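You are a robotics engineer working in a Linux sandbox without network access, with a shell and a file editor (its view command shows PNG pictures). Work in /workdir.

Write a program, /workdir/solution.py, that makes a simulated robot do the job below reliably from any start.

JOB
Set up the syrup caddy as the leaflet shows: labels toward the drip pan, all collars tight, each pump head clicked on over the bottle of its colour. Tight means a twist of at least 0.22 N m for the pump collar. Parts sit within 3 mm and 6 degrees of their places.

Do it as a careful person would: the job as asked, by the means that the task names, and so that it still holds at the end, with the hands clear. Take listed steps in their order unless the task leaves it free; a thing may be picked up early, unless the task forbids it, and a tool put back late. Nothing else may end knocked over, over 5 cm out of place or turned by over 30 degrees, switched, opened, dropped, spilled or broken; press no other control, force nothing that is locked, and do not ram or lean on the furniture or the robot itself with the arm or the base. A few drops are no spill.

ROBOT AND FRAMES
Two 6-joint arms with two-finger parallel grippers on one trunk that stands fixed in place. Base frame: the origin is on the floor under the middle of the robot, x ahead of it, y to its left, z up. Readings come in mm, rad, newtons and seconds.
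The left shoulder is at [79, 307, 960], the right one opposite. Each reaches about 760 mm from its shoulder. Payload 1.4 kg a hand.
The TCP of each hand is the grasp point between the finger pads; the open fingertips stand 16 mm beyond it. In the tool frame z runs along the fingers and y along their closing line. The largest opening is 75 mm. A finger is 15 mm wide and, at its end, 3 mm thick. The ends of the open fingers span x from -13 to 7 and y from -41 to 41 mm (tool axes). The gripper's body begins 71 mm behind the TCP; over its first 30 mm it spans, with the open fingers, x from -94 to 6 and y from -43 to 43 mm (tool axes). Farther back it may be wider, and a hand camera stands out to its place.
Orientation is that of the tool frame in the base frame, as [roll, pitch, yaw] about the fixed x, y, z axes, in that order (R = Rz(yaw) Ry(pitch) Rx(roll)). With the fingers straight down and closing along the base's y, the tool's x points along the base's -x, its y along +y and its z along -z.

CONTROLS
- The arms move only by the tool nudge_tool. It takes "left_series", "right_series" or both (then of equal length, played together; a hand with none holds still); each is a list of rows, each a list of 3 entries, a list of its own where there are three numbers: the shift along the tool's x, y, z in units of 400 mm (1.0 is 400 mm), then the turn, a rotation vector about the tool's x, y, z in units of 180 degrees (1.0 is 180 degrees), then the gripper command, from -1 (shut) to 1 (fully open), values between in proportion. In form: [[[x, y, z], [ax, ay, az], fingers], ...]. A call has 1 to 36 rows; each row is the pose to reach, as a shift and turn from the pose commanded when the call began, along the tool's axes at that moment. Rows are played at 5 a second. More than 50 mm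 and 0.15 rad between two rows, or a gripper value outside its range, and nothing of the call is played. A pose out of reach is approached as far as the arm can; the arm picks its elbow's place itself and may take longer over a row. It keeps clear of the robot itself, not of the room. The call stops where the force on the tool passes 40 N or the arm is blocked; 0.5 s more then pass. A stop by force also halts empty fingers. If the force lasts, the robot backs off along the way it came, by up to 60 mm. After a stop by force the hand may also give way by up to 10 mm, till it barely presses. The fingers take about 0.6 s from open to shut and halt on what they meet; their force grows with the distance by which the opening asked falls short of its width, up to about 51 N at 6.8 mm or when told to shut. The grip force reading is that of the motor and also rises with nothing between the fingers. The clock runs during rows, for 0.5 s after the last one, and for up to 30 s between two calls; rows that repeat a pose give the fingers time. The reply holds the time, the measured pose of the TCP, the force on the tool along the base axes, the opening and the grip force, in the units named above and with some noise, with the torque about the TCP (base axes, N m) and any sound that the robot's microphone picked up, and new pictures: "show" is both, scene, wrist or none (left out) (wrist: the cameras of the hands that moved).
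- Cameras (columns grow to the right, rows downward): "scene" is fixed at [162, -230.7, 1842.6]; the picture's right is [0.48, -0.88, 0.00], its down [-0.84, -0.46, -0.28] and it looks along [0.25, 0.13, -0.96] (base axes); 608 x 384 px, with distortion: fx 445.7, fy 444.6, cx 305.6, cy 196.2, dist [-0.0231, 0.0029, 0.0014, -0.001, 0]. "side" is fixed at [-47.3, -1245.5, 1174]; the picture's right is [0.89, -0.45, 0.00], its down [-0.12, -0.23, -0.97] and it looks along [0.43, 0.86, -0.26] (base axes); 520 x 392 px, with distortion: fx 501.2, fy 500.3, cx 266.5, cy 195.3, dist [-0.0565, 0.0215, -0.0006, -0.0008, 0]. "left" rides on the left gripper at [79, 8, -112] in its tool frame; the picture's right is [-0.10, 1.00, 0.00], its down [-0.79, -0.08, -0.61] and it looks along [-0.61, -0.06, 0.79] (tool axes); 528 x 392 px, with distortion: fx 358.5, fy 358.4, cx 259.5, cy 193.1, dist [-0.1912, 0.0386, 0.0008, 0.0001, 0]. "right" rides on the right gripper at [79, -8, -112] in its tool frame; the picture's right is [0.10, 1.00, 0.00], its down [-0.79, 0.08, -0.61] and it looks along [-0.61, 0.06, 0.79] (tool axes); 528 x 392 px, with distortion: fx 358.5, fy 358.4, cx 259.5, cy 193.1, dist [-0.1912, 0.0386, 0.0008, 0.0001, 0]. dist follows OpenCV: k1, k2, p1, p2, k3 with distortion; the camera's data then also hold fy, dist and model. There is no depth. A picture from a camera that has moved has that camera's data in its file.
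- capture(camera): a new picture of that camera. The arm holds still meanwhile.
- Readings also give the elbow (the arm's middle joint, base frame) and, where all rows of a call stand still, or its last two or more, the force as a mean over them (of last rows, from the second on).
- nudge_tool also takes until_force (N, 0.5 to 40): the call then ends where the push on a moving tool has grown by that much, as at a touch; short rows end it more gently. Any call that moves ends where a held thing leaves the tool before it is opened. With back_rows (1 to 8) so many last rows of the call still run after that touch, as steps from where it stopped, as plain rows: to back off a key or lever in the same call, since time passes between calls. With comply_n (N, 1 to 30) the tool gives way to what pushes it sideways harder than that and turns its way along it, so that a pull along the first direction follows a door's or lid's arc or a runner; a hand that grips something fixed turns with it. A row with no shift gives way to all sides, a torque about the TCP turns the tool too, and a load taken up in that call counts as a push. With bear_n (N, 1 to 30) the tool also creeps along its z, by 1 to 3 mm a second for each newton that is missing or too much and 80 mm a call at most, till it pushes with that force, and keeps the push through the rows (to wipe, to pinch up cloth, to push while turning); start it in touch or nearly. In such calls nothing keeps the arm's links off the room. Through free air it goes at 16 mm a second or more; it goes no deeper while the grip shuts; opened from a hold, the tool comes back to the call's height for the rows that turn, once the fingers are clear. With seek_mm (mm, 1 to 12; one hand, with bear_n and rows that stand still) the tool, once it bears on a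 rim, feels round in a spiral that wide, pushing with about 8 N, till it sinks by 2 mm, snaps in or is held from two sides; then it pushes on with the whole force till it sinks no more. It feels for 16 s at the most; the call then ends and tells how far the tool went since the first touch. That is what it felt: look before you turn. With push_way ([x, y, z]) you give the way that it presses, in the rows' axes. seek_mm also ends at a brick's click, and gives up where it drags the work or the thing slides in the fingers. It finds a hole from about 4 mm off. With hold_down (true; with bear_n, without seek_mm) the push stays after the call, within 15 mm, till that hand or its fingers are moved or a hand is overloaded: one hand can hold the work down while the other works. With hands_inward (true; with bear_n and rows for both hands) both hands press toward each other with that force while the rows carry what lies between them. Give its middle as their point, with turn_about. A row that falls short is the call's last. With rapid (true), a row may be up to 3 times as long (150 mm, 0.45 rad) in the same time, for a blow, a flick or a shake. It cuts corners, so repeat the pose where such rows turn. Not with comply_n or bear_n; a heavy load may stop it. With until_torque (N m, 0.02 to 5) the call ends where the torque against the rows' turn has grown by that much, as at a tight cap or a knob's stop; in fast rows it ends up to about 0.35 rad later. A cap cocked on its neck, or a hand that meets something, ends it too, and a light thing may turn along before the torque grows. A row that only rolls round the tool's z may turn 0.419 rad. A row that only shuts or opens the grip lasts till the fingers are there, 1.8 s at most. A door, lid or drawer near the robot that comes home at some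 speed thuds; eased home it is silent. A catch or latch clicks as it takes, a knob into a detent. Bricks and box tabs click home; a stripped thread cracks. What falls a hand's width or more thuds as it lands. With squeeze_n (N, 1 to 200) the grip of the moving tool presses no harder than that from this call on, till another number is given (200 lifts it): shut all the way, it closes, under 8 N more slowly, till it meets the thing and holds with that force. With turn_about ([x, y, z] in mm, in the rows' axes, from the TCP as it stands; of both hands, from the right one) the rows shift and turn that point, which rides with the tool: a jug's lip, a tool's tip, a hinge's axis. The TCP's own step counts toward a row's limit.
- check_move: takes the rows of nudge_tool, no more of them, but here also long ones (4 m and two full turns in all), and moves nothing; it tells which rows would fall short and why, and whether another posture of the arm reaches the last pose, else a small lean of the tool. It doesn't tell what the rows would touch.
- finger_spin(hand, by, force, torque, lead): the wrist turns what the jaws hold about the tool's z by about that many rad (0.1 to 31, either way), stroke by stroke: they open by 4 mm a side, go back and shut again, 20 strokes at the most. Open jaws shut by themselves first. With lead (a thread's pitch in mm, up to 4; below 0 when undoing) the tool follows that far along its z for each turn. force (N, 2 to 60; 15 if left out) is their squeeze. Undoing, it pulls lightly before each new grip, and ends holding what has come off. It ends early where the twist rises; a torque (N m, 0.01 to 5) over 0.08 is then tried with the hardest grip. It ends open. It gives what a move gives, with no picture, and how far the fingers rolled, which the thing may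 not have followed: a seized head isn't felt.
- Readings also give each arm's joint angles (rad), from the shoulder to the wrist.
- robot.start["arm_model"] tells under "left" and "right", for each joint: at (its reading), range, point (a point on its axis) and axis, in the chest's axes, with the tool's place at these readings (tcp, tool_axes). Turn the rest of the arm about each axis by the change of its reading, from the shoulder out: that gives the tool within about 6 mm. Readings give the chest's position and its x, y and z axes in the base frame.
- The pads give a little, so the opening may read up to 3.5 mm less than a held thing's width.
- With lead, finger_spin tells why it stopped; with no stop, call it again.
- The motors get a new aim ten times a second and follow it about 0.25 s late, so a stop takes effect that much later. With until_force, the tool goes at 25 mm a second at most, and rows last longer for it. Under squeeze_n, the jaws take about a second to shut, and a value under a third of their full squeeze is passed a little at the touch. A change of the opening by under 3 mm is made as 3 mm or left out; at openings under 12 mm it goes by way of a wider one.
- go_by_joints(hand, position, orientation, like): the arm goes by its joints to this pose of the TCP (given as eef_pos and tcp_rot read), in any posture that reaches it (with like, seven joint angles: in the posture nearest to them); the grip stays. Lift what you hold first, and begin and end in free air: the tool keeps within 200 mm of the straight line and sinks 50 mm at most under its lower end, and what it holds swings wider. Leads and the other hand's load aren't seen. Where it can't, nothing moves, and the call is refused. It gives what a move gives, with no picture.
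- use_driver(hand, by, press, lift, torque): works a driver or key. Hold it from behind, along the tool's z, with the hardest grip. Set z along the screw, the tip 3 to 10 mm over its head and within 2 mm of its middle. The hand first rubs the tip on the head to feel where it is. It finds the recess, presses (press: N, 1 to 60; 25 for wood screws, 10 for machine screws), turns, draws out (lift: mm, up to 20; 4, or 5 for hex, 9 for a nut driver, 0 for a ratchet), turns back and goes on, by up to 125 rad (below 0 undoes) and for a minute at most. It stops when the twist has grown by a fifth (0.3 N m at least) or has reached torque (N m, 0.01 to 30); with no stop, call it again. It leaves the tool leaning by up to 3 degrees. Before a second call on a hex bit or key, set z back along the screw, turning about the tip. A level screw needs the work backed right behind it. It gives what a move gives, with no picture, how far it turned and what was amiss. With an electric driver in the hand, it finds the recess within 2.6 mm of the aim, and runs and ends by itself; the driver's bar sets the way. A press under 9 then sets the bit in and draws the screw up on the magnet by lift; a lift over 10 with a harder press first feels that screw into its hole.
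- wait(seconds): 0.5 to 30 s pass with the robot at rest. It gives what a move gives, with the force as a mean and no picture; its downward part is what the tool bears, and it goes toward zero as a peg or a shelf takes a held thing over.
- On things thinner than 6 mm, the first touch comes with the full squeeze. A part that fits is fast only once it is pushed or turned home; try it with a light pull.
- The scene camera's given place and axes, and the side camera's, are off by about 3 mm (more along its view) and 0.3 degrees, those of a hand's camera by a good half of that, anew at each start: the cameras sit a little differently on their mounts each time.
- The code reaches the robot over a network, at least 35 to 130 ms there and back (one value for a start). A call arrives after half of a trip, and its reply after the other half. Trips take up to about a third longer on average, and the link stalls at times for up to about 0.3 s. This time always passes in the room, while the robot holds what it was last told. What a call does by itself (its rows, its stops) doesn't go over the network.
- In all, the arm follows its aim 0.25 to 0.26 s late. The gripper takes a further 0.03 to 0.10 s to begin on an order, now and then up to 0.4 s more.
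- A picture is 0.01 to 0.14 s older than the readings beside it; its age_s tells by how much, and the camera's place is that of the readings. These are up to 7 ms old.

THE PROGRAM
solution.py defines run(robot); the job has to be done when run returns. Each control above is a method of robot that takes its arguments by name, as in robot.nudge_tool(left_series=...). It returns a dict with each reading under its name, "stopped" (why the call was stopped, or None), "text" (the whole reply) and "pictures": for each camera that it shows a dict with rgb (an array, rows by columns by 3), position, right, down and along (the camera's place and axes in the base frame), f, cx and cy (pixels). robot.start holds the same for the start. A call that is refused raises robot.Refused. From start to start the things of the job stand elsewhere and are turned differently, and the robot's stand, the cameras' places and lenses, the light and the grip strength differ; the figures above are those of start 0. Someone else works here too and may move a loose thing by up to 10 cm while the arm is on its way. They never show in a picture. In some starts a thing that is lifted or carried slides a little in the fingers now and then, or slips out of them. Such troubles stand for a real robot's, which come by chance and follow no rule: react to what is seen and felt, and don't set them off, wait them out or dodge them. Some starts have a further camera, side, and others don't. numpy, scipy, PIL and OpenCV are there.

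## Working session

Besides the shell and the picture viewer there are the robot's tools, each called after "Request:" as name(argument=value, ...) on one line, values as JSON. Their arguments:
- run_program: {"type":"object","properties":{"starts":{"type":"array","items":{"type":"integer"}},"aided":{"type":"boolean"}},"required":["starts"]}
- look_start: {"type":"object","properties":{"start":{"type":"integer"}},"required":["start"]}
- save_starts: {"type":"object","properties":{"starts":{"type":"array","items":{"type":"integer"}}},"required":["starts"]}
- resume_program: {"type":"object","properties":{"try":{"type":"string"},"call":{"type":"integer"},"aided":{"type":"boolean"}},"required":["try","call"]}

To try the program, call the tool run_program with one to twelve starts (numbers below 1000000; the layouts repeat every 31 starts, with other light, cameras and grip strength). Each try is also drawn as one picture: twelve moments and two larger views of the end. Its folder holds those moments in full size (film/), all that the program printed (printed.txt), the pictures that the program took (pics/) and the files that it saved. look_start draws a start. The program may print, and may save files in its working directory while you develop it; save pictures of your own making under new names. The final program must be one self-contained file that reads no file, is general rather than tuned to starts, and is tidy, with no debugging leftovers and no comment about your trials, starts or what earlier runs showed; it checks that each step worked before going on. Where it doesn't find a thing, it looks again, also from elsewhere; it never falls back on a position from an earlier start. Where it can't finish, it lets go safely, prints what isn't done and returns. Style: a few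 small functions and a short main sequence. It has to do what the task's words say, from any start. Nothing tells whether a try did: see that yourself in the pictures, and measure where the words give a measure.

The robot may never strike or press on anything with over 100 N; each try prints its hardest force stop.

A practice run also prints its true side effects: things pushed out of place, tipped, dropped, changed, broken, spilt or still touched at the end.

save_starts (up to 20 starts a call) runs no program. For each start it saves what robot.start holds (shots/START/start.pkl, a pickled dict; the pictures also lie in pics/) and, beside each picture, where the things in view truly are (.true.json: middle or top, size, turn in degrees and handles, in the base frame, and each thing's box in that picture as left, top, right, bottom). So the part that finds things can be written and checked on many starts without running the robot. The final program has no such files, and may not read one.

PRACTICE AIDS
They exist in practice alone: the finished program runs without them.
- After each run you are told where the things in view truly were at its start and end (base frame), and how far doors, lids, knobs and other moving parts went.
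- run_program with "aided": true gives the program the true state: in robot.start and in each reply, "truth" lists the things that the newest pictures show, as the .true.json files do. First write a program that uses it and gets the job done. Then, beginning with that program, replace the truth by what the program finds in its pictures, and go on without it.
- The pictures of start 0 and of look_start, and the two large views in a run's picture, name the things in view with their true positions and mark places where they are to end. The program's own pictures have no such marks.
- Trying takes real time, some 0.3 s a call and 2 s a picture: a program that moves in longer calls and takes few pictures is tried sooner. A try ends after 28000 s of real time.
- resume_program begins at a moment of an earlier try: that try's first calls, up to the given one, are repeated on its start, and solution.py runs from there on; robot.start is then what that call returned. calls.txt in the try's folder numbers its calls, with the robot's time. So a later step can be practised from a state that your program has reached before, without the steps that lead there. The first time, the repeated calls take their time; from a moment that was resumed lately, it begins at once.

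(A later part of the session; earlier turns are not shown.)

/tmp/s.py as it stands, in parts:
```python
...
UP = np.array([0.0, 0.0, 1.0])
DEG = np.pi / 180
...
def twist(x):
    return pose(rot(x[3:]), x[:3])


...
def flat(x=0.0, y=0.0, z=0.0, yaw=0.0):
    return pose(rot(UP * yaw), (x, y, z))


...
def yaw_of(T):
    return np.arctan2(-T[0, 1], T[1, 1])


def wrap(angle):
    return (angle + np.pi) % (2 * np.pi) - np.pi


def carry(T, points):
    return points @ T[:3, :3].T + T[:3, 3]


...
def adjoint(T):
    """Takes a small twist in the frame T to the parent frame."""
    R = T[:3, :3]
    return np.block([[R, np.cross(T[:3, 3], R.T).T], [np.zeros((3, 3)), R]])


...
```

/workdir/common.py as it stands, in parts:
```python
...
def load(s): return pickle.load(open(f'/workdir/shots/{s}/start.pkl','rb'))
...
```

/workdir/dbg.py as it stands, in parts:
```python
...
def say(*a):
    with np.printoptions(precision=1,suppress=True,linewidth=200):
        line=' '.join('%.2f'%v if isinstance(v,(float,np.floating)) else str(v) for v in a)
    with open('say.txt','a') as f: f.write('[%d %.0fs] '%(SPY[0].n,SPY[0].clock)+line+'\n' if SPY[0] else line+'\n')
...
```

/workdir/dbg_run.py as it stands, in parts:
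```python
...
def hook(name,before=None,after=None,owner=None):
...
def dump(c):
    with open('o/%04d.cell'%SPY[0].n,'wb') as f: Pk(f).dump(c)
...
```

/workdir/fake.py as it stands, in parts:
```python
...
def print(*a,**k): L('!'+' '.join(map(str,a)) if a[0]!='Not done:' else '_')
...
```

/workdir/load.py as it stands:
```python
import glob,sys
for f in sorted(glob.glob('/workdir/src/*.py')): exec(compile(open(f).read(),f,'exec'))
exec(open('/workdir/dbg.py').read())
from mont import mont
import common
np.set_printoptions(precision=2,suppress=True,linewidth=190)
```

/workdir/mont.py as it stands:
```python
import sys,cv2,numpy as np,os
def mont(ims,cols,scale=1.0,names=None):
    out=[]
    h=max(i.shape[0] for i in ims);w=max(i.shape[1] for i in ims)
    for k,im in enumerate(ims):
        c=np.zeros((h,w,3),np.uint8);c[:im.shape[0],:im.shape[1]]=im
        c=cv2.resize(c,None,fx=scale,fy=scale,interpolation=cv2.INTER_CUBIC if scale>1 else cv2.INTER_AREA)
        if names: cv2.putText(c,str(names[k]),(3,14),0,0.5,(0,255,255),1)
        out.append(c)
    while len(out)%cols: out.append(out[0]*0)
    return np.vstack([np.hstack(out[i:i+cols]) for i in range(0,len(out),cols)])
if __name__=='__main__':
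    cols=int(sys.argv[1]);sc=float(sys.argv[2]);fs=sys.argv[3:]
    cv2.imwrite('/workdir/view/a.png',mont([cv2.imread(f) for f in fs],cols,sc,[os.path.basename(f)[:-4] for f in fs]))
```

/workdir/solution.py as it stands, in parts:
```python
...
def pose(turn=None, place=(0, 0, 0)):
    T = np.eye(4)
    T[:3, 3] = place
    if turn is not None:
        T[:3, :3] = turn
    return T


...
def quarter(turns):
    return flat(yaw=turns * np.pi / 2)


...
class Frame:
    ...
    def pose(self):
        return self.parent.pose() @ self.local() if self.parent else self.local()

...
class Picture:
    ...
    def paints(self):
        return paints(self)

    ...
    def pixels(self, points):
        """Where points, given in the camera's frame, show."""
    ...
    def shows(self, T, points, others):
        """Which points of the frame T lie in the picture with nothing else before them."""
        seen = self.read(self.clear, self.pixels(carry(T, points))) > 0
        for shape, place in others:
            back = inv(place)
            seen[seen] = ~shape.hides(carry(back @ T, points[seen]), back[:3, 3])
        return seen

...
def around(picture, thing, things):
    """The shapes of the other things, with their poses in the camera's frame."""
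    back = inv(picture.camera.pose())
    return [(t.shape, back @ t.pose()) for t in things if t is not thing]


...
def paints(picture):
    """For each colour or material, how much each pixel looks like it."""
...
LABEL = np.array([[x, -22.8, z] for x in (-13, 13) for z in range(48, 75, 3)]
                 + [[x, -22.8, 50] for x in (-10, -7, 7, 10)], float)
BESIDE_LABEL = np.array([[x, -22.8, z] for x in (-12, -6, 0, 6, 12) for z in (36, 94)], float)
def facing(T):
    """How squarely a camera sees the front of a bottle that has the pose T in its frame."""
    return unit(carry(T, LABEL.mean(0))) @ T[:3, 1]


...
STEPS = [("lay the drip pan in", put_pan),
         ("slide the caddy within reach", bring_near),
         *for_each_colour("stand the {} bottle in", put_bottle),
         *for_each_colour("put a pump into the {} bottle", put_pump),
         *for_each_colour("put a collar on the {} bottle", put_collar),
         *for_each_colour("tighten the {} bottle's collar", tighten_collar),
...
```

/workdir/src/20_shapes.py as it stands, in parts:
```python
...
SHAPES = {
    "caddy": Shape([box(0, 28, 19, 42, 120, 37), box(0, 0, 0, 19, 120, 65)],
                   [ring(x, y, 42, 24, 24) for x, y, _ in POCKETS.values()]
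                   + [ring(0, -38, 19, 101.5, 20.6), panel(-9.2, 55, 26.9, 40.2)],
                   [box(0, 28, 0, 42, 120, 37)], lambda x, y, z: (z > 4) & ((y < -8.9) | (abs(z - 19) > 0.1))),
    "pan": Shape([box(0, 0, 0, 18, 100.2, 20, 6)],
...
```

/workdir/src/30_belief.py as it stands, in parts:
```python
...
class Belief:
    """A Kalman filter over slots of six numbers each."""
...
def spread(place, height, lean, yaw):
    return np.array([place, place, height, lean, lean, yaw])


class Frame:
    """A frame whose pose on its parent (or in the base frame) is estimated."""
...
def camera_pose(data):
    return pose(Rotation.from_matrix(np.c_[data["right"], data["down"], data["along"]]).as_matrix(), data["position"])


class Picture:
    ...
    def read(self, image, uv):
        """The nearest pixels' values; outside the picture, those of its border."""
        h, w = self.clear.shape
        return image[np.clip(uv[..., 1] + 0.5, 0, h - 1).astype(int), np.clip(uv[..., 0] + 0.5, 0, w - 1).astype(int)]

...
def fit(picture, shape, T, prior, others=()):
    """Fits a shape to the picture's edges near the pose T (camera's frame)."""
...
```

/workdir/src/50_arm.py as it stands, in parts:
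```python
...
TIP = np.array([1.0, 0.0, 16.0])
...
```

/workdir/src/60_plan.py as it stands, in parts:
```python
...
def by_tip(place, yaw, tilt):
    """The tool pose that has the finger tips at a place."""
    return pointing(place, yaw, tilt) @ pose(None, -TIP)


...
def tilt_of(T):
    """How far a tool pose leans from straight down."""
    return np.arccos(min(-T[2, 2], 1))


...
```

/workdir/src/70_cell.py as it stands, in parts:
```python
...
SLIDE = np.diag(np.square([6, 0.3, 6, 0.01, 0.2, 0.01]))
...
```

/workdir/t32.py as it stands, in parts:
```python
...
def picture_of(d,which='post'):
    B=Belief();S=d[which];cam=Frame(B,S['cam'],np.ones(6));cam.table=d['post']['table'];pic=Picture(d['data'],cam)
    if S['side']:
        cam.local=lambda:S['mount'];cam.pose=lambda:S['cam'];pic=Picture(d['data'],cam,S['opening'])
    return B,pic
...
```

```bash
cd /workdir && cat > t80.py <<'EOF'
exec(open('/workdir/load.py').read())
import json, pickle
from PIL import Image
def load_pic(run, name, opening):
    d=json.load(open(f'runs/{run}/pics/{name}.json'))
    d['rgb']=np.array(Image.open(f'runs/{run}/pics/{name}.png').convert('RGB'))
    s=1 if 'left' in name else -1
    mount=camera_pose(dict(position=[79,8*s,-112],right=[-0.1*s,1,0],down=[-0.79,-0.08*s,-0.61],along=[-0.61,-0.06*s,0.79]))
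    B=Belief(); cam=Frame(B,mount,spread(1.5,3,.0025,.0025))
    return Picture(d,cam,opening), mount, camera_pose(d)@inv(mount)
if __name__=='__main__':
  for name in ['192_right','211_right','233_right','169_left']:
    pic,mount,tool=load_pic('033_start226',name,43)
    tilt=np.degrees(tilt_of(tool))
    out=[]
    for t in (round(tilt/5)*5,):
      for h in (56,62,68,74,80,86,92):
        T=inv(by_tip((0,0,h),0,t*DEG))
        g=adjoint(inv(T))
        prior=np.diag(spread(1.5,1.5,.015,.03)**2)+g@SLIDE@g.T
        f=fit(pic,SHAPES['squeezed bottle'],inv(mount)@T,prior)
        if f:
            P=T@twist(f.twist); G=inv(P)
            out.append((round(f.agreement,2),h,np.round(carry(G,TIP),1),round(np.degrees(tilt_of(G)),1)))
    print(name,'tool tilt',round(tilt,1),'tcp',tool[:3,3].round())
    for o in out: print('   ',o)
EOF
python3 t80.py
```

```text
192_right tool tilt 15.0 tcp [ 434. -227.  894.]
    (np.float64(0.41), 56, array([-1.5,  1.2, 59.3]), np.float64(19.7))
    (np.float64(0.37), 62, array([-2.2,  1. , 71.1]), np.float64(21.5))
    (np.float64(0.36), 68, array([-0.1,  1.1, 76. ]), np.float64(16.9))
    (np.float64(0.38), 74, array([-0.6,  3. , 83.3]), np.float64(14.5))
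    (np.float64(0.47), 80, array([-0.3,  1.3, 97.9]), np.float64(15.1))
    (np.float64(0.62), 86, array([ -1.2,   1.7, 101. ]), np.float64(17.8))
    (np.float64(0.61), 92, array([ -1. ,   1.7, 100.8]), np.float64(17.5))
211_right tool tilt 14.3 tcp [295. -61. 844.]
    (np.float64(0.24), 56, array([-2.3,  0.6, 75.5]), np.float64(28.9))
    (np.float64(0.36), 62, array([ 6.5,  0.9, 74.9]), np.float64(10.3))
    (np.float64(0.55), 68, array([ 0.3,  1.3, 86.7]), np.float64(20.1))
    (np.float64(0.58), 74, array([ 1.1,  1.2, 86.3]), np.float64(18.6))
    (np.float64(0.59), 80, array([ 1. ,  1.2, 86.6]), np.float64(18.7))
    (np.float64(0.62), 86, array([-0.4,  1.3, 88.2]), np.float64(20.0))
    (np.float64(0.61), 92, array([ 0.1,  1.3, 87.6]), np.float64(19.8))
233_right tool tilt 15.0 tcp [ 437. -224.  876.]
    (np.float64(0.48), 56, array([-0.2,  1.5, 73.5]), np.float64(16.4))
    (np.float64(0.46), 62, array([-2.5,  1.4, 74.2]), np.float64(18.2))
    (np.float64(0.52), 68, array([-1.8,  1.3, 75.6]), np.float64(16.7))
    (np.float64(0.52), 74, array([-1.9,  1.3, 75.8]), np.float64(16.8))
    (np.float64(0.52), 80, array([-2. ,  1.3, 75.8]), np.float64(16.8))
    (np.float64(0.52), 86, array([-2. ,  1.3, 75.9]), np.float64(16.8))
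    (np.float64(0.52), 92, array([-2.2,  1.3, 75.9]), np.float64(16.9))
169_left tool tilt 32.6 tcp [294.  12. 839.]
    (np.float64(0.38), 56, array([-1.2,  0.4, 72.1]), np.float64(33.0))
    (np.float64(0.54), 62, array([-1.9,  0.4, 69.9]), np.float64(35.5))
    (np.float64(0.48), 68, array([-2.7,  0.3, 70.4]), np.float64(36.5))
    (np.float64(0.45), 74, array([-0.9, -0.6, 75.1]), np.float64(35.5))
    (np.float64(0.45), 80, array([-1. , -0.7, 75.2]), np.float64(35.6))
    (np.float64(0.44), 86, array([-2. ,  0.5, 94.7]), np.float64(35.1))
    (np.float64(0.44), 92, array([-1.3,  0.4, 94.8]), np.float64(33.6))
```

```bash
cd /workdir; sed -n '/^LABEL/,$p' src/40_find.py; grep -n "def paints" -A32 src/40_find.py; sed -n 1,40p t32.py; cat dbg.py | head -70
```

```text
LABEL = np.array([[x, -22.8, z] for x in (-13, 13) for z in range(48, 75, 3)]
                 + [[x, -22.8, 50] for x in (-10, -7, 7, 10)], float)
BESIDE_LABEL = np.array([[x, -22.8, z] for x in (-12, -6, 0, 6, 12) for z in (36, 94)], float)


def facing(T):
    """How squarely a camera sees the front of a bottle that has the pose T in its frame."""
    return unit(carry(T, LABEL.mean(0))) @ T[:3, 1]


def read_faces(picture, bottle, things):
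    """Adds up, for each face of a bottle, the evidence that it bears the label."""
    others = around(picture, bottle, things)
    for k in range(4):
        T = inv(picture.camera.pose()) @ bottle.pose() @ quarter(k)
        if facing(T) > 0.25:
            on, beside = (picture.read(picture.paints[bottle.colour], picture.pixels(carry(T, points)))
                          [picture.shows(T, points, others)] for points in (LABEL, BESIDE_LABEL))
            if len(on) > 8 and len(beside) > 3:
                bottle.faces[k] += facing(T) * (beside.mean() - 2 * on.mean())


def label_candidates(bottle):
    """The faces that may bear the label."""
    best = bottle.faces.max()
    return [k for k in range(4) if bottle.faces[k] > max(best - 0.4, -0.2) or bottle.faces[k] == best]


23:def paints(picture):
24-    """For each colour or material, how much each pixel looks like it."""
25-    red, blue, light = (ratios(picture) - picture.camera.table).astype(np.float32).transpose(2, 0, 1)
26-    hue, deep = np.arctan2(blue, red) / DEG, np.hypot(red, blue)
27-    grey = band(deep, -1, 0.26, 0.1) * np.maximum(band(blue - red, 0.075, 9, 0.06), band(light, -9, -0.75, 0.3))
28-    return {"red": band(hue, -12, 38, 10) * band(deep, 0.17, 9, 0.15),
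29-            "blue": band(hue, 108, 160, 10) * band(deep, 0.25, 9, 0.12),
30-            "yellow": band(hue, -88, -46, 10) * band(deep, 0.27, 9, 0.25),
31-            "caddy": band(hue, -45, 20, 10) * band(deep, 0.1, 0.6, 0.08) * band(light, -9, -0.2, 0.2),
32-            "rack": band(hue, -72, -38, 10) * band(deep, 0.16, 0.55, 0.1),
33-            "collar": grey * band(light, -9, -0.1, 0.3),
34-            "pan": grey * band(blur(light, 2), -9, 0.1, 0.2),
35-            "pump": grey * band(light, -0.6, 9, 0.3),
36-            "table": band(deep, -1, 0.1, 0.08) * band(light, -0.85, 9, 0.3)}
37-
38-
39-YAWS = {"caddy": range(0, 180, 6), "rack": range(0, 180, 6), "pan": range(0, 180, 6), "bottle": range(0, 90, 15),
40-        "lying bottle": range(0, 180, 8), "lying pump": range(0, 360, 6), "collar": (0,), "upturned collar": (0,)}
41-
42-
43-def disc(radius):
44-    return cv2.getStructuringElement(cv2.MORPH_ELLIPSE, (int(radius) * 2 + 1,) * 2)
45-
46-
47-def silhouette(size, polygons):
48-    mask = np.zeros(size, np.uint8)
49-    for points in polygons:
50-        cv2.fillConvexPoly(mask, cv2.convexHull(np.clip(points * 16, -1e5, 1e5).astype(np.int32)), 1, shift=4)
51-    return mask
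52-
53-
54-def evidence(picture, group, others):
55-    """How much each pixel looks like a group of things and like their surroundings, where nothing else shows."""
"""find() scores on saved pictures: true hit (colour/agreement) and the best false alternative"""
exec(open('/workdir/load.py').read())
def picture_of(d,which='post'):
    B=Belief();S=d[which];cam=Frame(B,S['cam'],np.ones(6));cam.table=d['post']['table'];pic=Picture(d['data'],cam)
    if S['side']:
        cam.local=lambda:S['mount'];cam.pose=lambda:S['cam'];pic=Picture(d['data'],cam,S['opening'])
    return B,pic
def scores(pic,t,others,low,high):
    got=[];f=fit;m=match
    r=find(pic,t,others,(low+high)/2,(high-low)/2);return r
class C: room=Cell.room
def best(pic,t,ts):
    r=[(s,T) for s,T in find(pic,t,around(pic,None,ts),C.low,C.high) if C().room(carry(T,t.shape.footprint),[(u.shape,u.pose()) for u in ts])>-5];return r[0] if r else (0,None)
if __name__=='__main__':
  for s in eval(sys.argv[1]):
    fs=sorted(glob.glob('runs/018_start%d/o/*.pkl'%s))[:5]
    tr=[x for x in pickle.load(open(fs[0],'rb'))['truth'] if kind_of(x)[0] and kind_of(x)[0]!='pump'];TB={}
    if not any(kind_of(x)[0]=='rack' for x in tr):
        ps=np.array([x['centre'] for x in pickle.load(open(fs[0],'rb'))['truth'] if kind_of(x)[0]=='pump']);v=ps[ps[:,0].argmax()]-ps[ps[:,0].argmin()];tr.append(dict(name='rack',centre=ps.mean(0),foot_top_z=[740],yaw=np.degrees(np.arctan2(v[1],v[0]))))
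    for f in fs:
        d=pickle.load(open(f,'rb'));B,pic=picture_of(d);S=d['post'];out=[]
        off=np.median([T[:3,3]-min((tpose(x) for x in tr if kind_of(x)==(k,c)),key=lambda P:norm(P[:3,3]-T[:3,3]))[:3,3] for k,c,T,*_ in S['things'] if k not in('pump','rack')],0)*[1,1,0]
        ts=[]
        for x in tr:
            t=Thing(B,*kind_of(x));c=[T for k,col,T,*_ in S['things'] if (k,col)==kind_of(x) and norm(T[:2,3]-tpose(x)[:2,3])<25]
            t.put(c[0] if c else shifted(tpose(x),off),np.ones(6));ts.append(t)
        pic.camera.table=TB.get(S['side'],np.array([0.07,-0.17,5.05]));balance(pic,ts if S['side'] else []);TB[S['side']]=pic.camera.table;t0=time.process_time()
        if not S['side']: e=front_edge(pic);C.low=np.array([e,[t for t in ts if t.kind=='rack'][0].pose()[1,3]-30]);C.high=np.array([e+380,600])
        for t in ts:
            T=inv(pic.camera.pose())@t.pose();oth=around(pic,t,ts);share=pic.trace(t.shape,T,oth)[3]
            if S['side'] and t.kind in('caddy','rack') or share<.7 or T[2,3]<50: continue
            sc,P=best(pic,t,[u for u in ts if u is not t]);ok=P is not None and norm(P[:2,3]-t.pose()[:2,3])<12
            fs_,Q=best(pic,t,ts)
            out.append('%s%s:%.2f%s'%((t.colour or '')[:1],t.kind[:2],sc,'' if ok else 'X')+('(f%.2f %s)'%(fs_,Q[:2,3].astype(int)) if fs_>.8 else ''))
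        print(s,(S['side'] or 'scene')[0],*out,'%.1fs'%((time.process_time()-t0)/max(len(out),1)/2),flush=True)
import pickle,os,time,traceback
def tpose(t):
    T=flat(*t['centre'][:2],t['foot_top_z'][0],np.radians(t['yaw']))
    return T@flat(0,14.5,0) if 'head' in t['name'] else T
KINDS={'syrup caddy':'caddy','steel drip pan':'pan','syrup bottle':'bottle','syrup pump':'pump','pump collar':'collar','pump head':'head','rack':'rack'}
def kind_of(t):
    for k,v in KINDS.items():
        if t['name'].endswith(k): return v,(t['name'].split()[0] if v in('bottle','head') else None)
    return None,None
def overlay(pic,things,k=1):
    im=cv2.resize(np.ascontiguousarray(pic.data['rgb'][...,::-1]),None,fx=k,fy=k,interpolation=cv2.INTER_CUBIC)
    im[cv2.resize(pic.clear,None,fx=k,fy=k,interpolation=cv2.INTER_NEAREST)==0]//=2
    back=inv(pic.camera.pose())
    for t in things:
        uv=pic.trace(t.shape,back@t.pose(),around(pic,t,things),3)[0]
        for u,v in uv: cv2.circle(im,(int((u+.5)*k),int((v+.5)*k)),0,(0,255,0),-1)
        if len(uv) and t.agreement is not None: cv2.putText(im,'%.2f'%t.agreement,tuple(int(a) for a in uv.mean(0)*k),0,.4,(0,255,255),1)
    return im
class Spy:
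    """wraps the robot: logs every call"""
    def __init__(s,robot):
        s.r=robot;s.start=robot.start;s.Refused=robot.Refused;s.n=0;s.truth=robot.start.get('truth',[]);s.clock=0
    def __getattr__(s,name):
        def call(**kw):
            r=getattr(s.r,name)(**kw);s.n+=1
            if r.get('truth'): s.truth=r['truth']
            s.clock=r.get('clock',s.clock)
            extra=[l for l in r.get('text','').split('\n') if l and name!='check_move' and not l.startswith(('clock','left_','right_','chest','left joints','right joints','taken','stopped','stops so far'))][:3]
            if r.get('stopped') or extra: say('!!',name,'torque' if 'torque grew' in str(r.get('stopped')) else (r.get('stopped'),extra))
            if 'left_eef_pos' in r: s.reply=r
            s.text=r.get('text');return r
        return call
SPY=[None];T0=time.time()
def say(*a):
    with np.printoptions(precision=1,suppress=True,linewidth=200):
        line=' '.join('%.2f'%v if isinstance(v,(float,np.floating)) else str(v) for v in a)
    with open('say.txt','a') as f: f.write('[%d %.0fs] '%(SPY[0].n,SPY[0].clock)+line+'\n' if SPY[0] else line+'\n')
def true_of(t):
    c=[x for x in SPY[0].truth if kind_of(x)==(t.kind,t.colour) and 'size' in x]
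    if not c or t.lost: return None
    m=carry(t.pose()@t.shape.rest,np.array([0,-14.5*(t.kind=='head'),{'pump':67}.get(t.kind,SHAPES[t.kind].middle[2])]));x=min(c,key=lambda x:norm(x['centre']-m))
    return x,m
def brief(t):
    if t.lost: return t.name+' LOST'
    r=true_of(t);q='%s q=%s'%(t.name+('<%s>'%t.form if t.toppled else ''),'-' if t.agreement is None else '%.2f'%t.agreement)
    if r is None: return q
    x,m=r;T=t.pose();dy='' if t.kind in('pump','collar') else ' dyaw %.1f'%((np.degrees(yaw_of(T))-x['yaw']+45)%90-45 if t.kind!='head' else np.degrees(wrap(yaw_of(T)-np.radians(x['yaw']))))
    return q+' true%s z%d yaw%d tilt%s e-t%s%s'%(np.array(x['centre'],int),x['foot_top_z'][0],x['yaw'],x['tilt'],(m-x['centre']).round(1),dy)
def snapshot(c,camera,arm=None):
    return dict(side=arm and arm.side,opening=arm and arm.opening,tool=arm and arm.pose(),cam=camera.pose(),mount=camera.local(),table=camera.table,low=c.low.copy(),high=c.high.copy(),
      things=[(t.form,t.colour,t.pose(),bool(arm) and t is arm.held,t.agreement,(lambda G:G@c.belief.P@G.T)(t.relative(camera)[1])) for t in c.things])
def state(arm):
    r=SPY[0].reply;s=arm.side
    with np.printoptions(precision=1,suppress=True): return 'tip%s lag%s F%s M%s w%.1f'%(carry(arm.pose(),TIP),carry(arm.command,TIP)-carry(arm.reading,TIP),r[s+'_ft_force'],r[s+'_moment'],arm.opening)
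```

```bash
cd /workdir && python3 - <<'EOF'
import cv2, numpy as np
P='runs/033_start234/pics/'
ims=[]
for n,(x,y) in (('107_left',(270,90)),('109_left',(275,90)),('009_left',None or (264,150)),('007_left',(264,150))):
    im=cv2.imread(P+n+'.png')
    if n[0]=='1': im=im[0:190,x-128:x+128]
    im=cv2.resize(im,(660,490),interpolation=cv2.INTER_CUBIC)
    cv2.putText(im,n,(5,15),0,.5,(0,255,255),1);ims.append(im)
cv2.imwrite('view/a.png',np.vstack([np.hstack(ims[:2]),np.hstack(ims[2:])]))
EOF
sed -n 1,22p src/40_find.py; grep -n "def balance" -A16 src/*.py | cut -d- -f3- | head -30
```

```text
# ---------------------------------------------------------------- finding parts by colour and silhouette

def band(v, low, high, soft):
    return np.clip(np.minimum(v - low, high - v) / soft + 0.5, 0, 1)


def ratios(picture):
    """For each pixel the logarithms of red over green, of blue over green, and of green."""
    r, g, b = np.log(blur(picture.data["rgb"].astype(np.float32), 0.6) + 8).transpose(2, 0, 1)
    return np.dstack([r - g, b - g, g])


def balance(picture, things):
    """Takes the bare table, where enough of it shows, as the camera's white card."""
    grid = np.array([[x, y, TABLE] for x in range(345, 590, 8) for y in range(-320, 130, 8)], float)
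    back = inv(picture.camera.pose())
    grid = grid[picture.shows(back, grid, around(picture, None, things))]
    if len(grid) > 120:
        v = picture.read(ratios(picture), picture.pixels(carry(back, grid)))
        picture.camera.table = np.median(v[v[:, 2] >= np.median(v[:, 2])], 0)


src/40_find.py:13:def balance(picture, things):
    """Takes the bare table, where enough of it shows, as the camera's white card."""
    grid = np.array([[x, y, TABLE] for x in range(345, 590, 8) for y in range(-320, 130, 8)], float)
    back = inv(picture.camera.pose())
    grid = grid[picture.shows(back, grid, around(picture, None, things))]
    if len(grid) > 120:
        v = picture.read(ratios(picture), picture.pixels(carry(back, grid)))
        picture.camera.table = np.median(v[v[:, 2] >= np.median(v[:, 2])], 0)


def paints(picture):
    """For each colour or material, how much each pixel looks like it."""
    red, blue, light = (ratios(picture) - picture.camera.table).astype(np.float32).transpose(2, 0, 1)
    hue, deep = np.arctan2(blue, red) / DEG, np.hypot(red, blue)
    grey = band(deep, -1, 0.26, 0.1) * np.maximum(band(blue - red, 0.075, 9, 0.06), band(light, -9, -0.75, 0.3))
    return {"red": band(hue, -12, 38, 10) * band(deep, 0.17, 9, 0.15),
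            "blue": band(hue, 108, 160, 10) * band(deep, 0.25, 9, 0.12),
```

View /workdir/view/a.png

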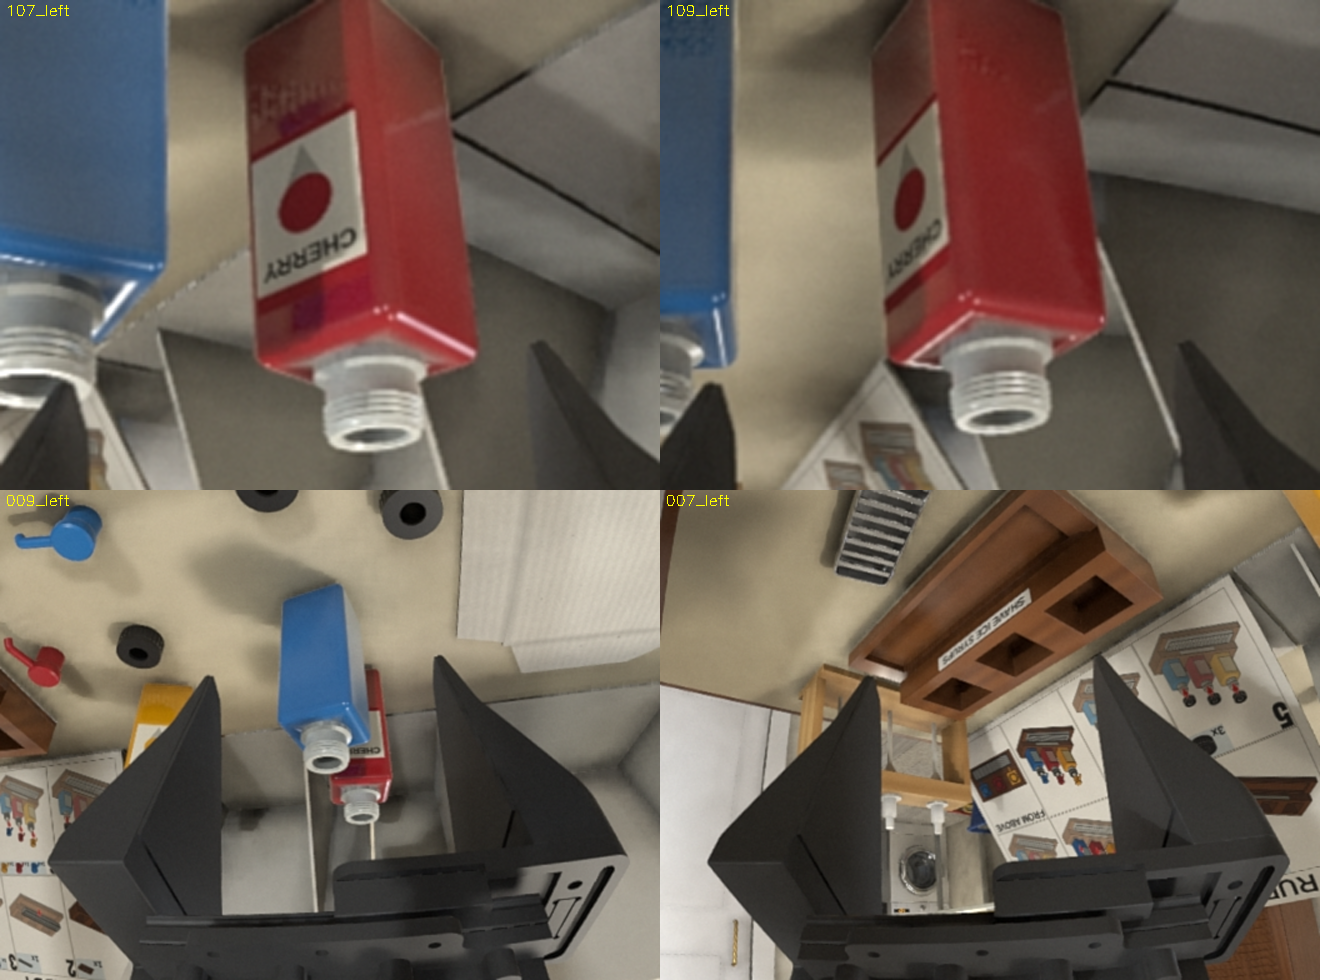

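```bash
cd /workdir && cat mk.sh dbg_run.py
```

```text
#!/bin/bash
# ./mk.sh eN.py : experiment build (no main);  ./mk.sh dbg : main + logging;  ./mk.sh : final build
if [ "$1" = dbg ]; then cat src/*.py dbg.py dbg_run.py > solution.py
elif [ -n "$1" ]; then cat src/[1-8]*.py dbg.py $1 > solution.py; else cat src/*.py > solution.py; fi
python3 -m py_compile solution.py && wc -l solution.py

CELL=[None];AIM=[None];FIT=[None];LAST=[None]
def hook(name,before=None,after=None,owner=None):
    f=getattr(owner,name) if owner else globals()[name]
    def g(*a,**k):
        if before: before(*a,**k)
        r=f(*a,**k)
        if after: after(r,*a,**k)
        return r
    g.__name__=name
    if owner: setattr(owner,name,g)
    else: globals()[name]=g
def rel():
    f=FIT[0];return (untwist(inv(f.seat())@f.thing.pose())*[1,1,1,57.3,57.3,57.3]).round(1)
def flush():
    if LAST[0]:
        n,pic,arm,pre=LAST[0];LAST[0]=None;c=CELL[0]
        pickle.dump(dict(pre=pre,post=snapshot(c,pic.camera,arm),data=pic.data,truth=SPY[0].truth),open('o/%04d.pkl'%n,'wb'))
        cv2.imwrite('o/%04d.jpg'%n,overlay(pic,c.things,2),[1,85])
def took(pic,arm):
    c=CELL[0];LAST[0]=SPY[0].n,pic,arm,snapshot(c,pic.camera,arm)
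def looked(r,c,arm):
    flush();t=arm.held or AIM[0]
    if t: say('  look',brief(t),'| caddy',c.caddy.agreement,*(['rel',rel()] if FIT[0] and arm.held else []),*([t.faces] if t.kind=='bottle' else []))
def listing(*a):
    flush()
    for t in CELL[0].parts: say('    ',brief(t),*([t.faces] if t.kind=='bottle' else []))
class Pk(pickle.Pickler):
    def persistent_id(s,o): return 'spy' if isinstance(o,Spy) else o.__name__ if isinstance(o,type) and globals().get(o.__name__) is o else None
class Unpk(pickle.Unpickler):
    def persistent_load(s,k): return SPY[0] if k=='spy' else globals()[k]
def dump(c):
    with open('o/%04d.cell'%SPY[0].n,'wb') as f: Pk(f).dump(c)
def install_hooks():
    hook('__init__',None,lambda r,c,robot:CELL.__setitem__(0,c),Cell)
    hook('picture',None,took,Arm);hook('overview',None,lambda pic,c:took(pic,None),Cell);hook('look',None,looked,Cell)
    hook('send',lambda *a,**k:flush(),None,Arm)
    hook('find',None,lambda r,pic,form,g,*a:say('  find',form,g[0].colour,[(round(float(s),2),*T[:2,3].astype(int).tolist()) for s,_,T in sorted(r,key=lambda v:-v[0])[:2]],'was',None if g[0].lost else g[0].pose()[:2,3],g[0].agreement) if SPY[0].clock>15 or form!='lying bottle' and max([v[0] for v in r]+[0])<1.1 else 0)
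    hook('calibrate',lambda c,a:listing() if a.s>0 else 0,lambda r,c,a:say('cal',a.side,c.belief.x[a.zero]*1000,[round(float(t.agreement),2) for t in c.things if t.agreement is not None]))
    hook('survey',None,lambda r,c:(listing(),say('bounds',c.low,c.high,c.sides)))
    hook('attempt',lambda c,name,*a:(say('==',name,'real %d cpu %d'%(time.time()-T0,time.process_time())),dump(c)))
    hook('reach_for',lambda c,arm,t,*a:(AIM.__setitem__(0,t),FIT.__setitem__(0,None)),lambda r,c,arm,t,target,o:say('  reached miss',arm.miss(target())))
    hook('pick',lambda c,t,m:say('pick',t.name,m.arm.side,'tilt',round(np.degrees(tilt_of(m.start@GRASPS[t.form][m.grip]))),'cost',m.cost,'to',m.end[:3,3].round()),lambda r,c,t,m:say('  picked w',m.arm.opening))
    hook('set_down',lambda *a:FIT.__setitem__(0,None))
    hook('__init__',lambda f,*a:FIT.__setitem__(0,f),None,Fitting);hook('stand_up',lambda c,b:b.toppled and say('stand up',b.name,b.form));hook('refit',lambda c,h,T:say('refit',brief(h)))
    hook('carry_out',None,lambda r,f:say('  fitted',rel(),state(f.arm)),Fitting)
    hook('line_up',None,lambda r,f,*a:say('  lined',rel()),Fitting)
    hook('height',None,lambda r,f:say('   h',rel()),Fitting)
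    hook('bear',None,lambda r,a,T,f:say('  bear',f,rel(),state(a)),Arm)
    hook('follow',None,lambda r,a,path,forces=0,**k:say('   f',np.array(forces) if np.ndim(forces)==1 else '',rel() if FIT[0] and a.held else '',state(a)) if np.ndim(forces)==1 else say('   tw',state(a)) if len(path)==1 and a.grip==-1 and not a.held else 0,Arm)
    hook('drag',lambda c,g:say('drag',(g-c.caddy.pose())[:2,3]),lambda r,c,g:say('  dragged, off',(g-c.caddy.pose())[:2,3],'over',float(overreach(c,c.caddy.pose()))))
    hook('strokes',None,lambda r,*a:say('strokes',r[0].side,np.degrees([r[1],r[2][0],r[2][-1]])))
    hook('front_face',None,lambda r,c,b:say('front',r,b.faces,'label yaw',np.degrees(yaw_of(b.pose()@quarter(r))),brief(b)))
    hook('__init__',lambda e,*a:'torque grew' in str(a) or say('XX',*a),None,Failed)
real_run=run
def run(robot):
    os.makedirs('o',exist_ok=True);SPY[0]=Spy(robot);install_hooks()
    try:
        if 'RESUME' in globals():
            c=CELL[0]=Unpk(open(RESUME[0],'rb')).load();SPY[0].reply=robot.start
            for name,st in STEPS[RESUME[1]]:
                if not attempt(c,name,free_hands,find_lost,st): break
            attempt(c,'retire',free_hands,Cell.retire)
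        else: real_run(SPY[0])
        SPY[0].capture(camera='scene');listing()
    except Exception: say(traceback.format_exc());raise
```

```bash
cd /workdir && cat > e_label.py <<'EOF'

def faces_log(pic,b,things):
    row=[]
    for k in range(4):
        T=inv(pic.camera.pose())@b.pose()@quarter(k)
        if facing(T)>0.25:
            on,beside=(pic.read(pic.paints[b.colour],pic.pixels(carry(T,p)))[pic.shows(T,p,around(pic,b,things))] for p in (LABEL,BESIDE_LABEL))
            row.append('k%d f%.2f on %d:%.2f by %d:%.2f'%(k,facing(T),len(on),on.mean() if len(on) else -1,len(beside),beside.mean() if len(beside) else -1))
    say('    faces',b.colour,'q %.2f'%b.agreement,'dist %d'%norm((inv(pic.camera.pose())@b.pose())[:3,3]),row,(b.faces*100).round(),'white',pic.camera.table*100)
hook('read_faces',None,lambda r,pic,b,things:faces_log(pic,b,things))
del STEPS[4:]
EOF
cat src/*.py dbg.py dbg_run.py e_label.py > solution.py && python3 -m py_compile solution.py
```

```text
(no output)
```

Request:
run_program(starts=[234])

```text
start 234: the program ran to its end; ended at 267 s after 154 calls; force stops 0; side effects: none; picture: runs/034_start234/film.png
truly, at the start (base frame, mm): syrup caddy middle [518.0, -167.0, 761.0], turned -94.0 degrees; yellow syrup bottle middle [587.0, 84.0, 803.0], turned -110.0 degrees; syrup pump middle [465.0, -352.0, 819.0], turned -93.0 degrees; red syrup bottle middle [605.0, 249.0, 803.0], turned -99.0 degrees; syrup pump middle [525.0, -355.0, 819.0], turned -93.0 degrees; blue syrup bottle middle [515.0, 239.0, 803.0], turned 10.0 degrees; syrup pump middle [585.0, -359.0, 819.0], turned -93.0 degrees; steel drip pan middle [393.0, -79.0, 749.0], turned -80.0 degrees; pump collar middle [403.0, 231.0,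 748.0], turned -149.0 degrees; yellow pump head middle [321.0, 131.0, 752.0], turned -12.0 degrees; pump collar middle [437.0, 307.0, 748.0], turned 61.0 degrees; red pump head middle [491.0, 4.0, 752.0], turned -75.0 degrees; pump collar middle [511.0, 95.0, 748.0], turned 170.0 degrees; blue pump head middle [399.0, 97.0, 752.0], turned -14.0 degrees; pump rack middle [525.0, -355.0, 796.0], turned -3.0 degrees; white welcome box lid flap middle [495.0, 359.0, 741.0], turned to 0.0 degrees (shut 90.0, open 0.0)
truly, at the end (base frame, mm): syrup caddy middle [433.0, -162.0, 761.0], turned -90.0 degrees; yellow syrup bottle middle [461.0, -85.0, 815.0], turned -90.0 degrees; syrup pump middle [465.0, -352.0, 819.0], turned -93.0 degrees; red syrup bottle middle [462.0, -162.0, 815.0], turned -91.0 degrees; syrup pump middle [525.0, -355.0, 819.0], turned -93.0 degrees; blue syrup bottle middle [515.0, 239.0, 803.0], turned 10.0 degrees; syrup pump middle [585.0, -359.0, 819.0], turned -93.0 degrees; steel drip pan middle [395.0, -161.0, 761.0], turned -90.0 degrees; pump collar middle [403.0, 231.0, 748.0], turned -149.0 degrees; yellow pump head middle [321.0, 131.0, 752.0], turned -12.0 degrees; pump collar middle [437.0, 307.0, 748.0], turned 61.0 degrees; red pump head middle [491.0, 4.0, 752.0], turned -75.0 degrees; pump collar middle [511.0, 95.0, 748.0], turned 170.0 degrees; blue pump head middle [399.0, 97.0, 752.0], turned -14.0 degrees; white welcome box right lid wing middle [394.0, 462.0, 741.0], turned to 0.0 degrees (shut 90.0, open 0.0); white welcome box right back ear middle [385.0, 576.0, 741.0], turned to 0.0 degrees (shut 90.0, open 0.0)
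truly, parts that move: white welcome box lid flap turns from 90 (shut) to 0 (open) degrees: 0 at the start, 0 to 0 on the way, 0 at the end; white welcome box right lid wing turns from 90 (shut) to 0 (open) degrees: 0 at the start, 0 to 0 on the way, 0 at the end; white welcome box right back ear turns from 90 (shut) to 0 (open) degrees: 0 at the start, 0 to 0 on the way, 0 at the end; white welcome box lid turns from 90 (shut) to 0 (open) degrees: 0 at the start, 0 to 0 on the way, 0 at the end; white welcome box left lid wing turns from 90 (shut) to 0 (open) degrees: 0 at the start, 0 to 0 on the way, 0 at the end
Trouble in the step 'stand the red bottle in': the label of the red bottle faces the wrong way
```

```bash
cd /workdir && cp old/solution_033.py solution.py; grep -E "faces red|front|==|find bottle|red bottle q" runs/034_start234/say.txt | cut -c1-260 | head -50
```

```text
[0 0s] == find the parts real 0 cpu 0
[3 6s]      red bottle q=0.64 [0. 0. 0. 0.]
[12 27s]      red bottle q=- [0. 0. 0. 0.]
[12 27s] == lay the drip pan in real 25 cpu 6
[39 70s]   find bottle red [(0.79, 591, 246), (0.73, 597, 248)] was [601.1 251.5] 0.41
[39 70s]     faces red q 0.43 dist 608 ['k3 f0.94 on 17:0.64 by 7:0.91'] [  0.   0.   0. -35.] white [  6.  -17.5 517.2]
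[39 70s] == slide the caddy within reach real 73 cpu 8
[58 98s] == stand the yellow bottle in real 104 cpu 10
[58 98s] front 2 [ 0.   0.   0.5 -0.8] label yaw -109.82 yellow bottle q=-
[83 139s] == stand the red bottle in real 150 cpu 11
[86 145s]     faces red q 0.48 dist 296 ['k2 f0.81 on 22:0.71 by 10:1.00'] [  0.   0. -33. -35.] white [  7.6 -18.2 522. ]
[88 147s]     faces red q 0.55 dist 298 ['k1 f0.42 on 22:1.00 by 10:1.00', 'k2 f0.65 on 22:0.73 by 10:1.00'] [  0. -42. -63. -35.] white [  7.4 -18.  520.6]
[88 147s] front 0 [ 0.  -0.4 -0.6 -0.3] label yaw 60.15 red bottle q=0.55
[91 154s]   find bottle red [(1.32, 598, 252), (1.31, 598, 252)] was [595.8 253.1] 0.43
[91 154s]     faces red q 0.43 dist 247 ['k2 f0.70 on 22:0.75 by 10:1.00'] [  0. -42. -98. -35.] white [  7.  -17.5 520.6]
[91 154s]   look red bottle q=0.43 | caddy None [ 0.  -0.4 -1.  -0.3]
[93 156s]   find bottle red [(1.14, 599, 253), (1.08, 599, 252)] was [595.3 253.2] 0.33
[93 156s]   look red bottle q=0.33 | caddy None [ 0.  -0.4 -1.  -0.3]
[100 171s]     faces red q 0.60 dist 195 ['k2 f0.82 on 22:0.05 by 10:1.00'] [  0. -42. -23. -35.] white [  7.9 -19.5 505.3]
[100 171s]   look red bottle q=0.60 | caddy 0.56 [ 0.  -0.4 -0.2 -0.3]
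[106 179s]     faces red q 0.56 dist 249 ['k2 f0.72 on 22:0.39 by 10:1.00'] [  0. -42.  -7. -35.] white [  7.9 -19.5 505.5]
[106 179s]   look red bottle q=0.56 | caddy 0.58 [ 0.  -0.4 -0.1 -0.3]
[110 191s]   find bottle red [(1.46, 380, 14), (1.46, 380, 14)] was [381.   14.5] 0.42
[110 191s]     faces red q 0.42 dist 256 ['k0 f0.56 on 22:1.00 by 10:1.00'] [-56. -42.  -7. -35.] white [  6.1 -17.  522.8]
[110 191s]   look red bottle q=0.42 | caddy None [-0.6 -0.4 -0.1 -0.3]
[112 194s]     faces red q 0.46 dist 224 ['k0 f0.62 on 22:1.00 by 10:0.97'] [-120.  -42.   -7.  -35.] white [  6.1 -17.1 518.4]
[112 194s]   look red bottle q=0.46 | caddy None [-1.2 -0.4 -0.1 -0.3]
[118 206s]     faces red q 0.58 dist 198 ['k0 f0.69 on 22:1.00 by 10:1.00'] [-190.  -42.   -7.  -35.] white [  6.3 -17.2 510.6]
[118 206s]   look red bottle q=0.58 | caddy 0.77 rel [-0.8  3.5 40.1  0.2  0.4  1.8] [-1.9 -0.4 -0.1 -0.3]
[130 224s]     faces red q 0.72 dist 252 ['k0 f0.58 on 22:1.00 by 10:1.00'] [-247.  -42.   -7.  -35.] white [  6.1 -16.9 520.2]
[130 224s]   look red bottle q=0.72 | caddy 0.74 [-2.5 -0.4 -0.1 -0.3]
[130 224s] front 2 [-2.5 -0.4 -0.1 -0.3] label yaw 90.20 red bottle q=0.72
[133 229s]     faces red q 0.82 dist 265 ['k3 f0.27 on 22:0.16 by 10:0.43'] [-247.  -42.   -7.  -32.] white [  7.5 -22.1 497.7]
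[133 229s]   look red bottle q=0.82 | caddy 0.78 [-2.5 -0.4 -0.1 -0.3]
[135 232s]     faces red q 0.78 dist 235 ['k3 f0.33 on 22:0.21 by 10:0.52'] [-247.  -42.   -7.  -29.] white [  7.3 -21.9 497. ]
[135 232s]   look red bottle q=0.78 | caddy 0.73 [-2.5 -0.4 -0.1 -0.3]
[141 245s]     faces red q 0.63 dist 208 ['k3 f0.37 on 22:0.83 by 10:0.92'] [-247.  -42.   -7.  -56.] white [  6.6 -19.2 504.3]
[141 245s]   look red bottle q=0.63 | caddy 0.73 rel [ 0.4  1.1 37.9  0.2 -0.3  0.7] [-2.5 -0.4 -0.1 -0.6]
[152 261s]     faces red q 0.72 dist 262 ['k3 f0.26 on 22:0.44 by 10:0.40'] [-247.  -42.   -7.  -68.] white [  6.7 -19.1 500.9]
[152 261s]   look red bottle q=0.72 | caddy 0.70 [-2.5 -0.4 -0.1 -0.7]
[152 261s] == draw the hands clear real 292 cpu 20
[154 267s]      red bottle q=0.72 [-2.5 -0.4 -0.1 -0.7]
```

```bash
cd /workdir; for r in 018 019 020 021 022 023 024 028 029; do echo $r $(ls runs/${r}_*/o/*.pkl 2>/dev/null | wc -l); done; python3 - <<'EOF'
import pickle,glob
f=sorted(glob.glob('/workdir/runs/022_start93/o/*.pkl'))[20]
d=pickle.load(open(f,'rb'))
print(d.keys()); print([x for x in d['truth'] if 'bottle' in x['name']][:1]); print(d['post']['things'][3][:5])
EOF
grep -n "bottle" src/20_shapes.py | head; nproc
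```

```text
018 145
019 1235
020 0
021 1286
022 1193
023 474
024 675
028 201
029 347
dict_keys(['pre', 'post', 'data', 'truth'])
[{'name': 'yellow syrup bottle', 'centre': [502.0, -42.0, 803.0], 'size': [46.0, 46.0, 126.0], 'yaw': 173.0, 'tilt': 0, 'foot_top_z': [740.0, 866.0]}]
('bottle', 'yellow', array([[ 9.94863545e-01,  1.01223019e-01, -6.53197369e-04,
         5.01685394e+02],
       [-1.01222727e-01,  9.94863680e-01,  4.66010359e-04,
        -4.51536342e+01],
       [ 6.97013314e-04, -3.97498299e-04,  9.99999678e-01,
         7.39866219e+02],
       [ 0.00000000e+00,  0.00000000e+00,  0.00000000e+00,
         1.00000000e+00]]), False, np.float64(0.7328759892579373))
111:def bottle_shape(half, corner):
126:    "bottle": bottle_shape(22.6, 3.5),
127:    "squeezed bottle": bottle_shape(22.0, 3.9),
139:TOPPLED = {"lying bottle": ("bottle", 90, 0), "lying pump": ("pump", 84, 0),
2
```

```bash
cd /workdir && cat > t81.py <<'EOF'
"""rectified face patches with truth"""
exec(open('/workdir/t32.py').read().split("class C")[0])
XS,ZS=np.arange(-21,21.1,1.5),np.arange(28,102.1,2)
GRID=np.array([[x,-22.8,z] for z in ZS for x in XS],float)
rng=np.random.default_rng(int(sys.argv[1]));out=[]
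files=sorted(f for r in ('019','021','022','024') for f in glob.glob('runs/%s_*/o/*.pkl'%r))[int(sys.argv[1])::2]
for f in files:
    d=pickle.load(open(f,'rb'));S=d['post']
    if not S['side'] or not any(t[0]=='bottle' and (t[4] or 0)>.4 for t in S['things']): continue
    B,pic=picture_of(d);back=inv(S['cam']);al=[(SHAPES[t[0]],back@t[2]) for t in S['things']]
    for i,t in enumerate(S['things']):
        if t[0]!='bottle' or (t[4] or 0)<=.4: continue
        tr=[x for x in d['truth'] if x['name']==t[1]+' syrup bottle' and 'size' in x]
        if not tr or norm(carry(t[2],UP*63)-tr[0]['centre'])>25: continue
        for wrong in (0,1):
            P=t[2]@(flat(*rng.normal(size=2)*4.5,0,rng.uniform(-.38,.38)) if wrong else np.eye(4))
            for k in range(4):
                T=back@P@quarter(k)
                if facing(T)<.2: continue
                seen=pic.shows(T,GRID,al[:i]+al[i+1:])
                if seen.mean()<.1: continue
                dy=np.degrees(wrap(yaw_of(t[2]@quarter(k))-np.radians(tr[0]['yaw'])))
                out.append(dict(f=f,colour=t[1],q=t[4],wrong=wrong,facing=facing(T),dist=norm(T[:3,3]),label=abs(dy)<45,dy=(dy+45)%90-45,held=t[3],z=t[2][2,3],
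                    paint=pic.read(pic.paints[t[1]],pic.pixels(carry(T,GRID))).astype(np.float16).reshape(len(ZS),-1),seen=seen.reshape(len(ZS),-1)))
pickle.dump(out,open('/tmp/faces%s.pkl'%sys.argv[1],'wb'));print(len(out))
EOF
export OMP_NUM_THREADS=1; (timeout 560 python3 t81.py 0 & timeout 560 python3 t81.py 1; wait)
```

```text
6510
6514
```

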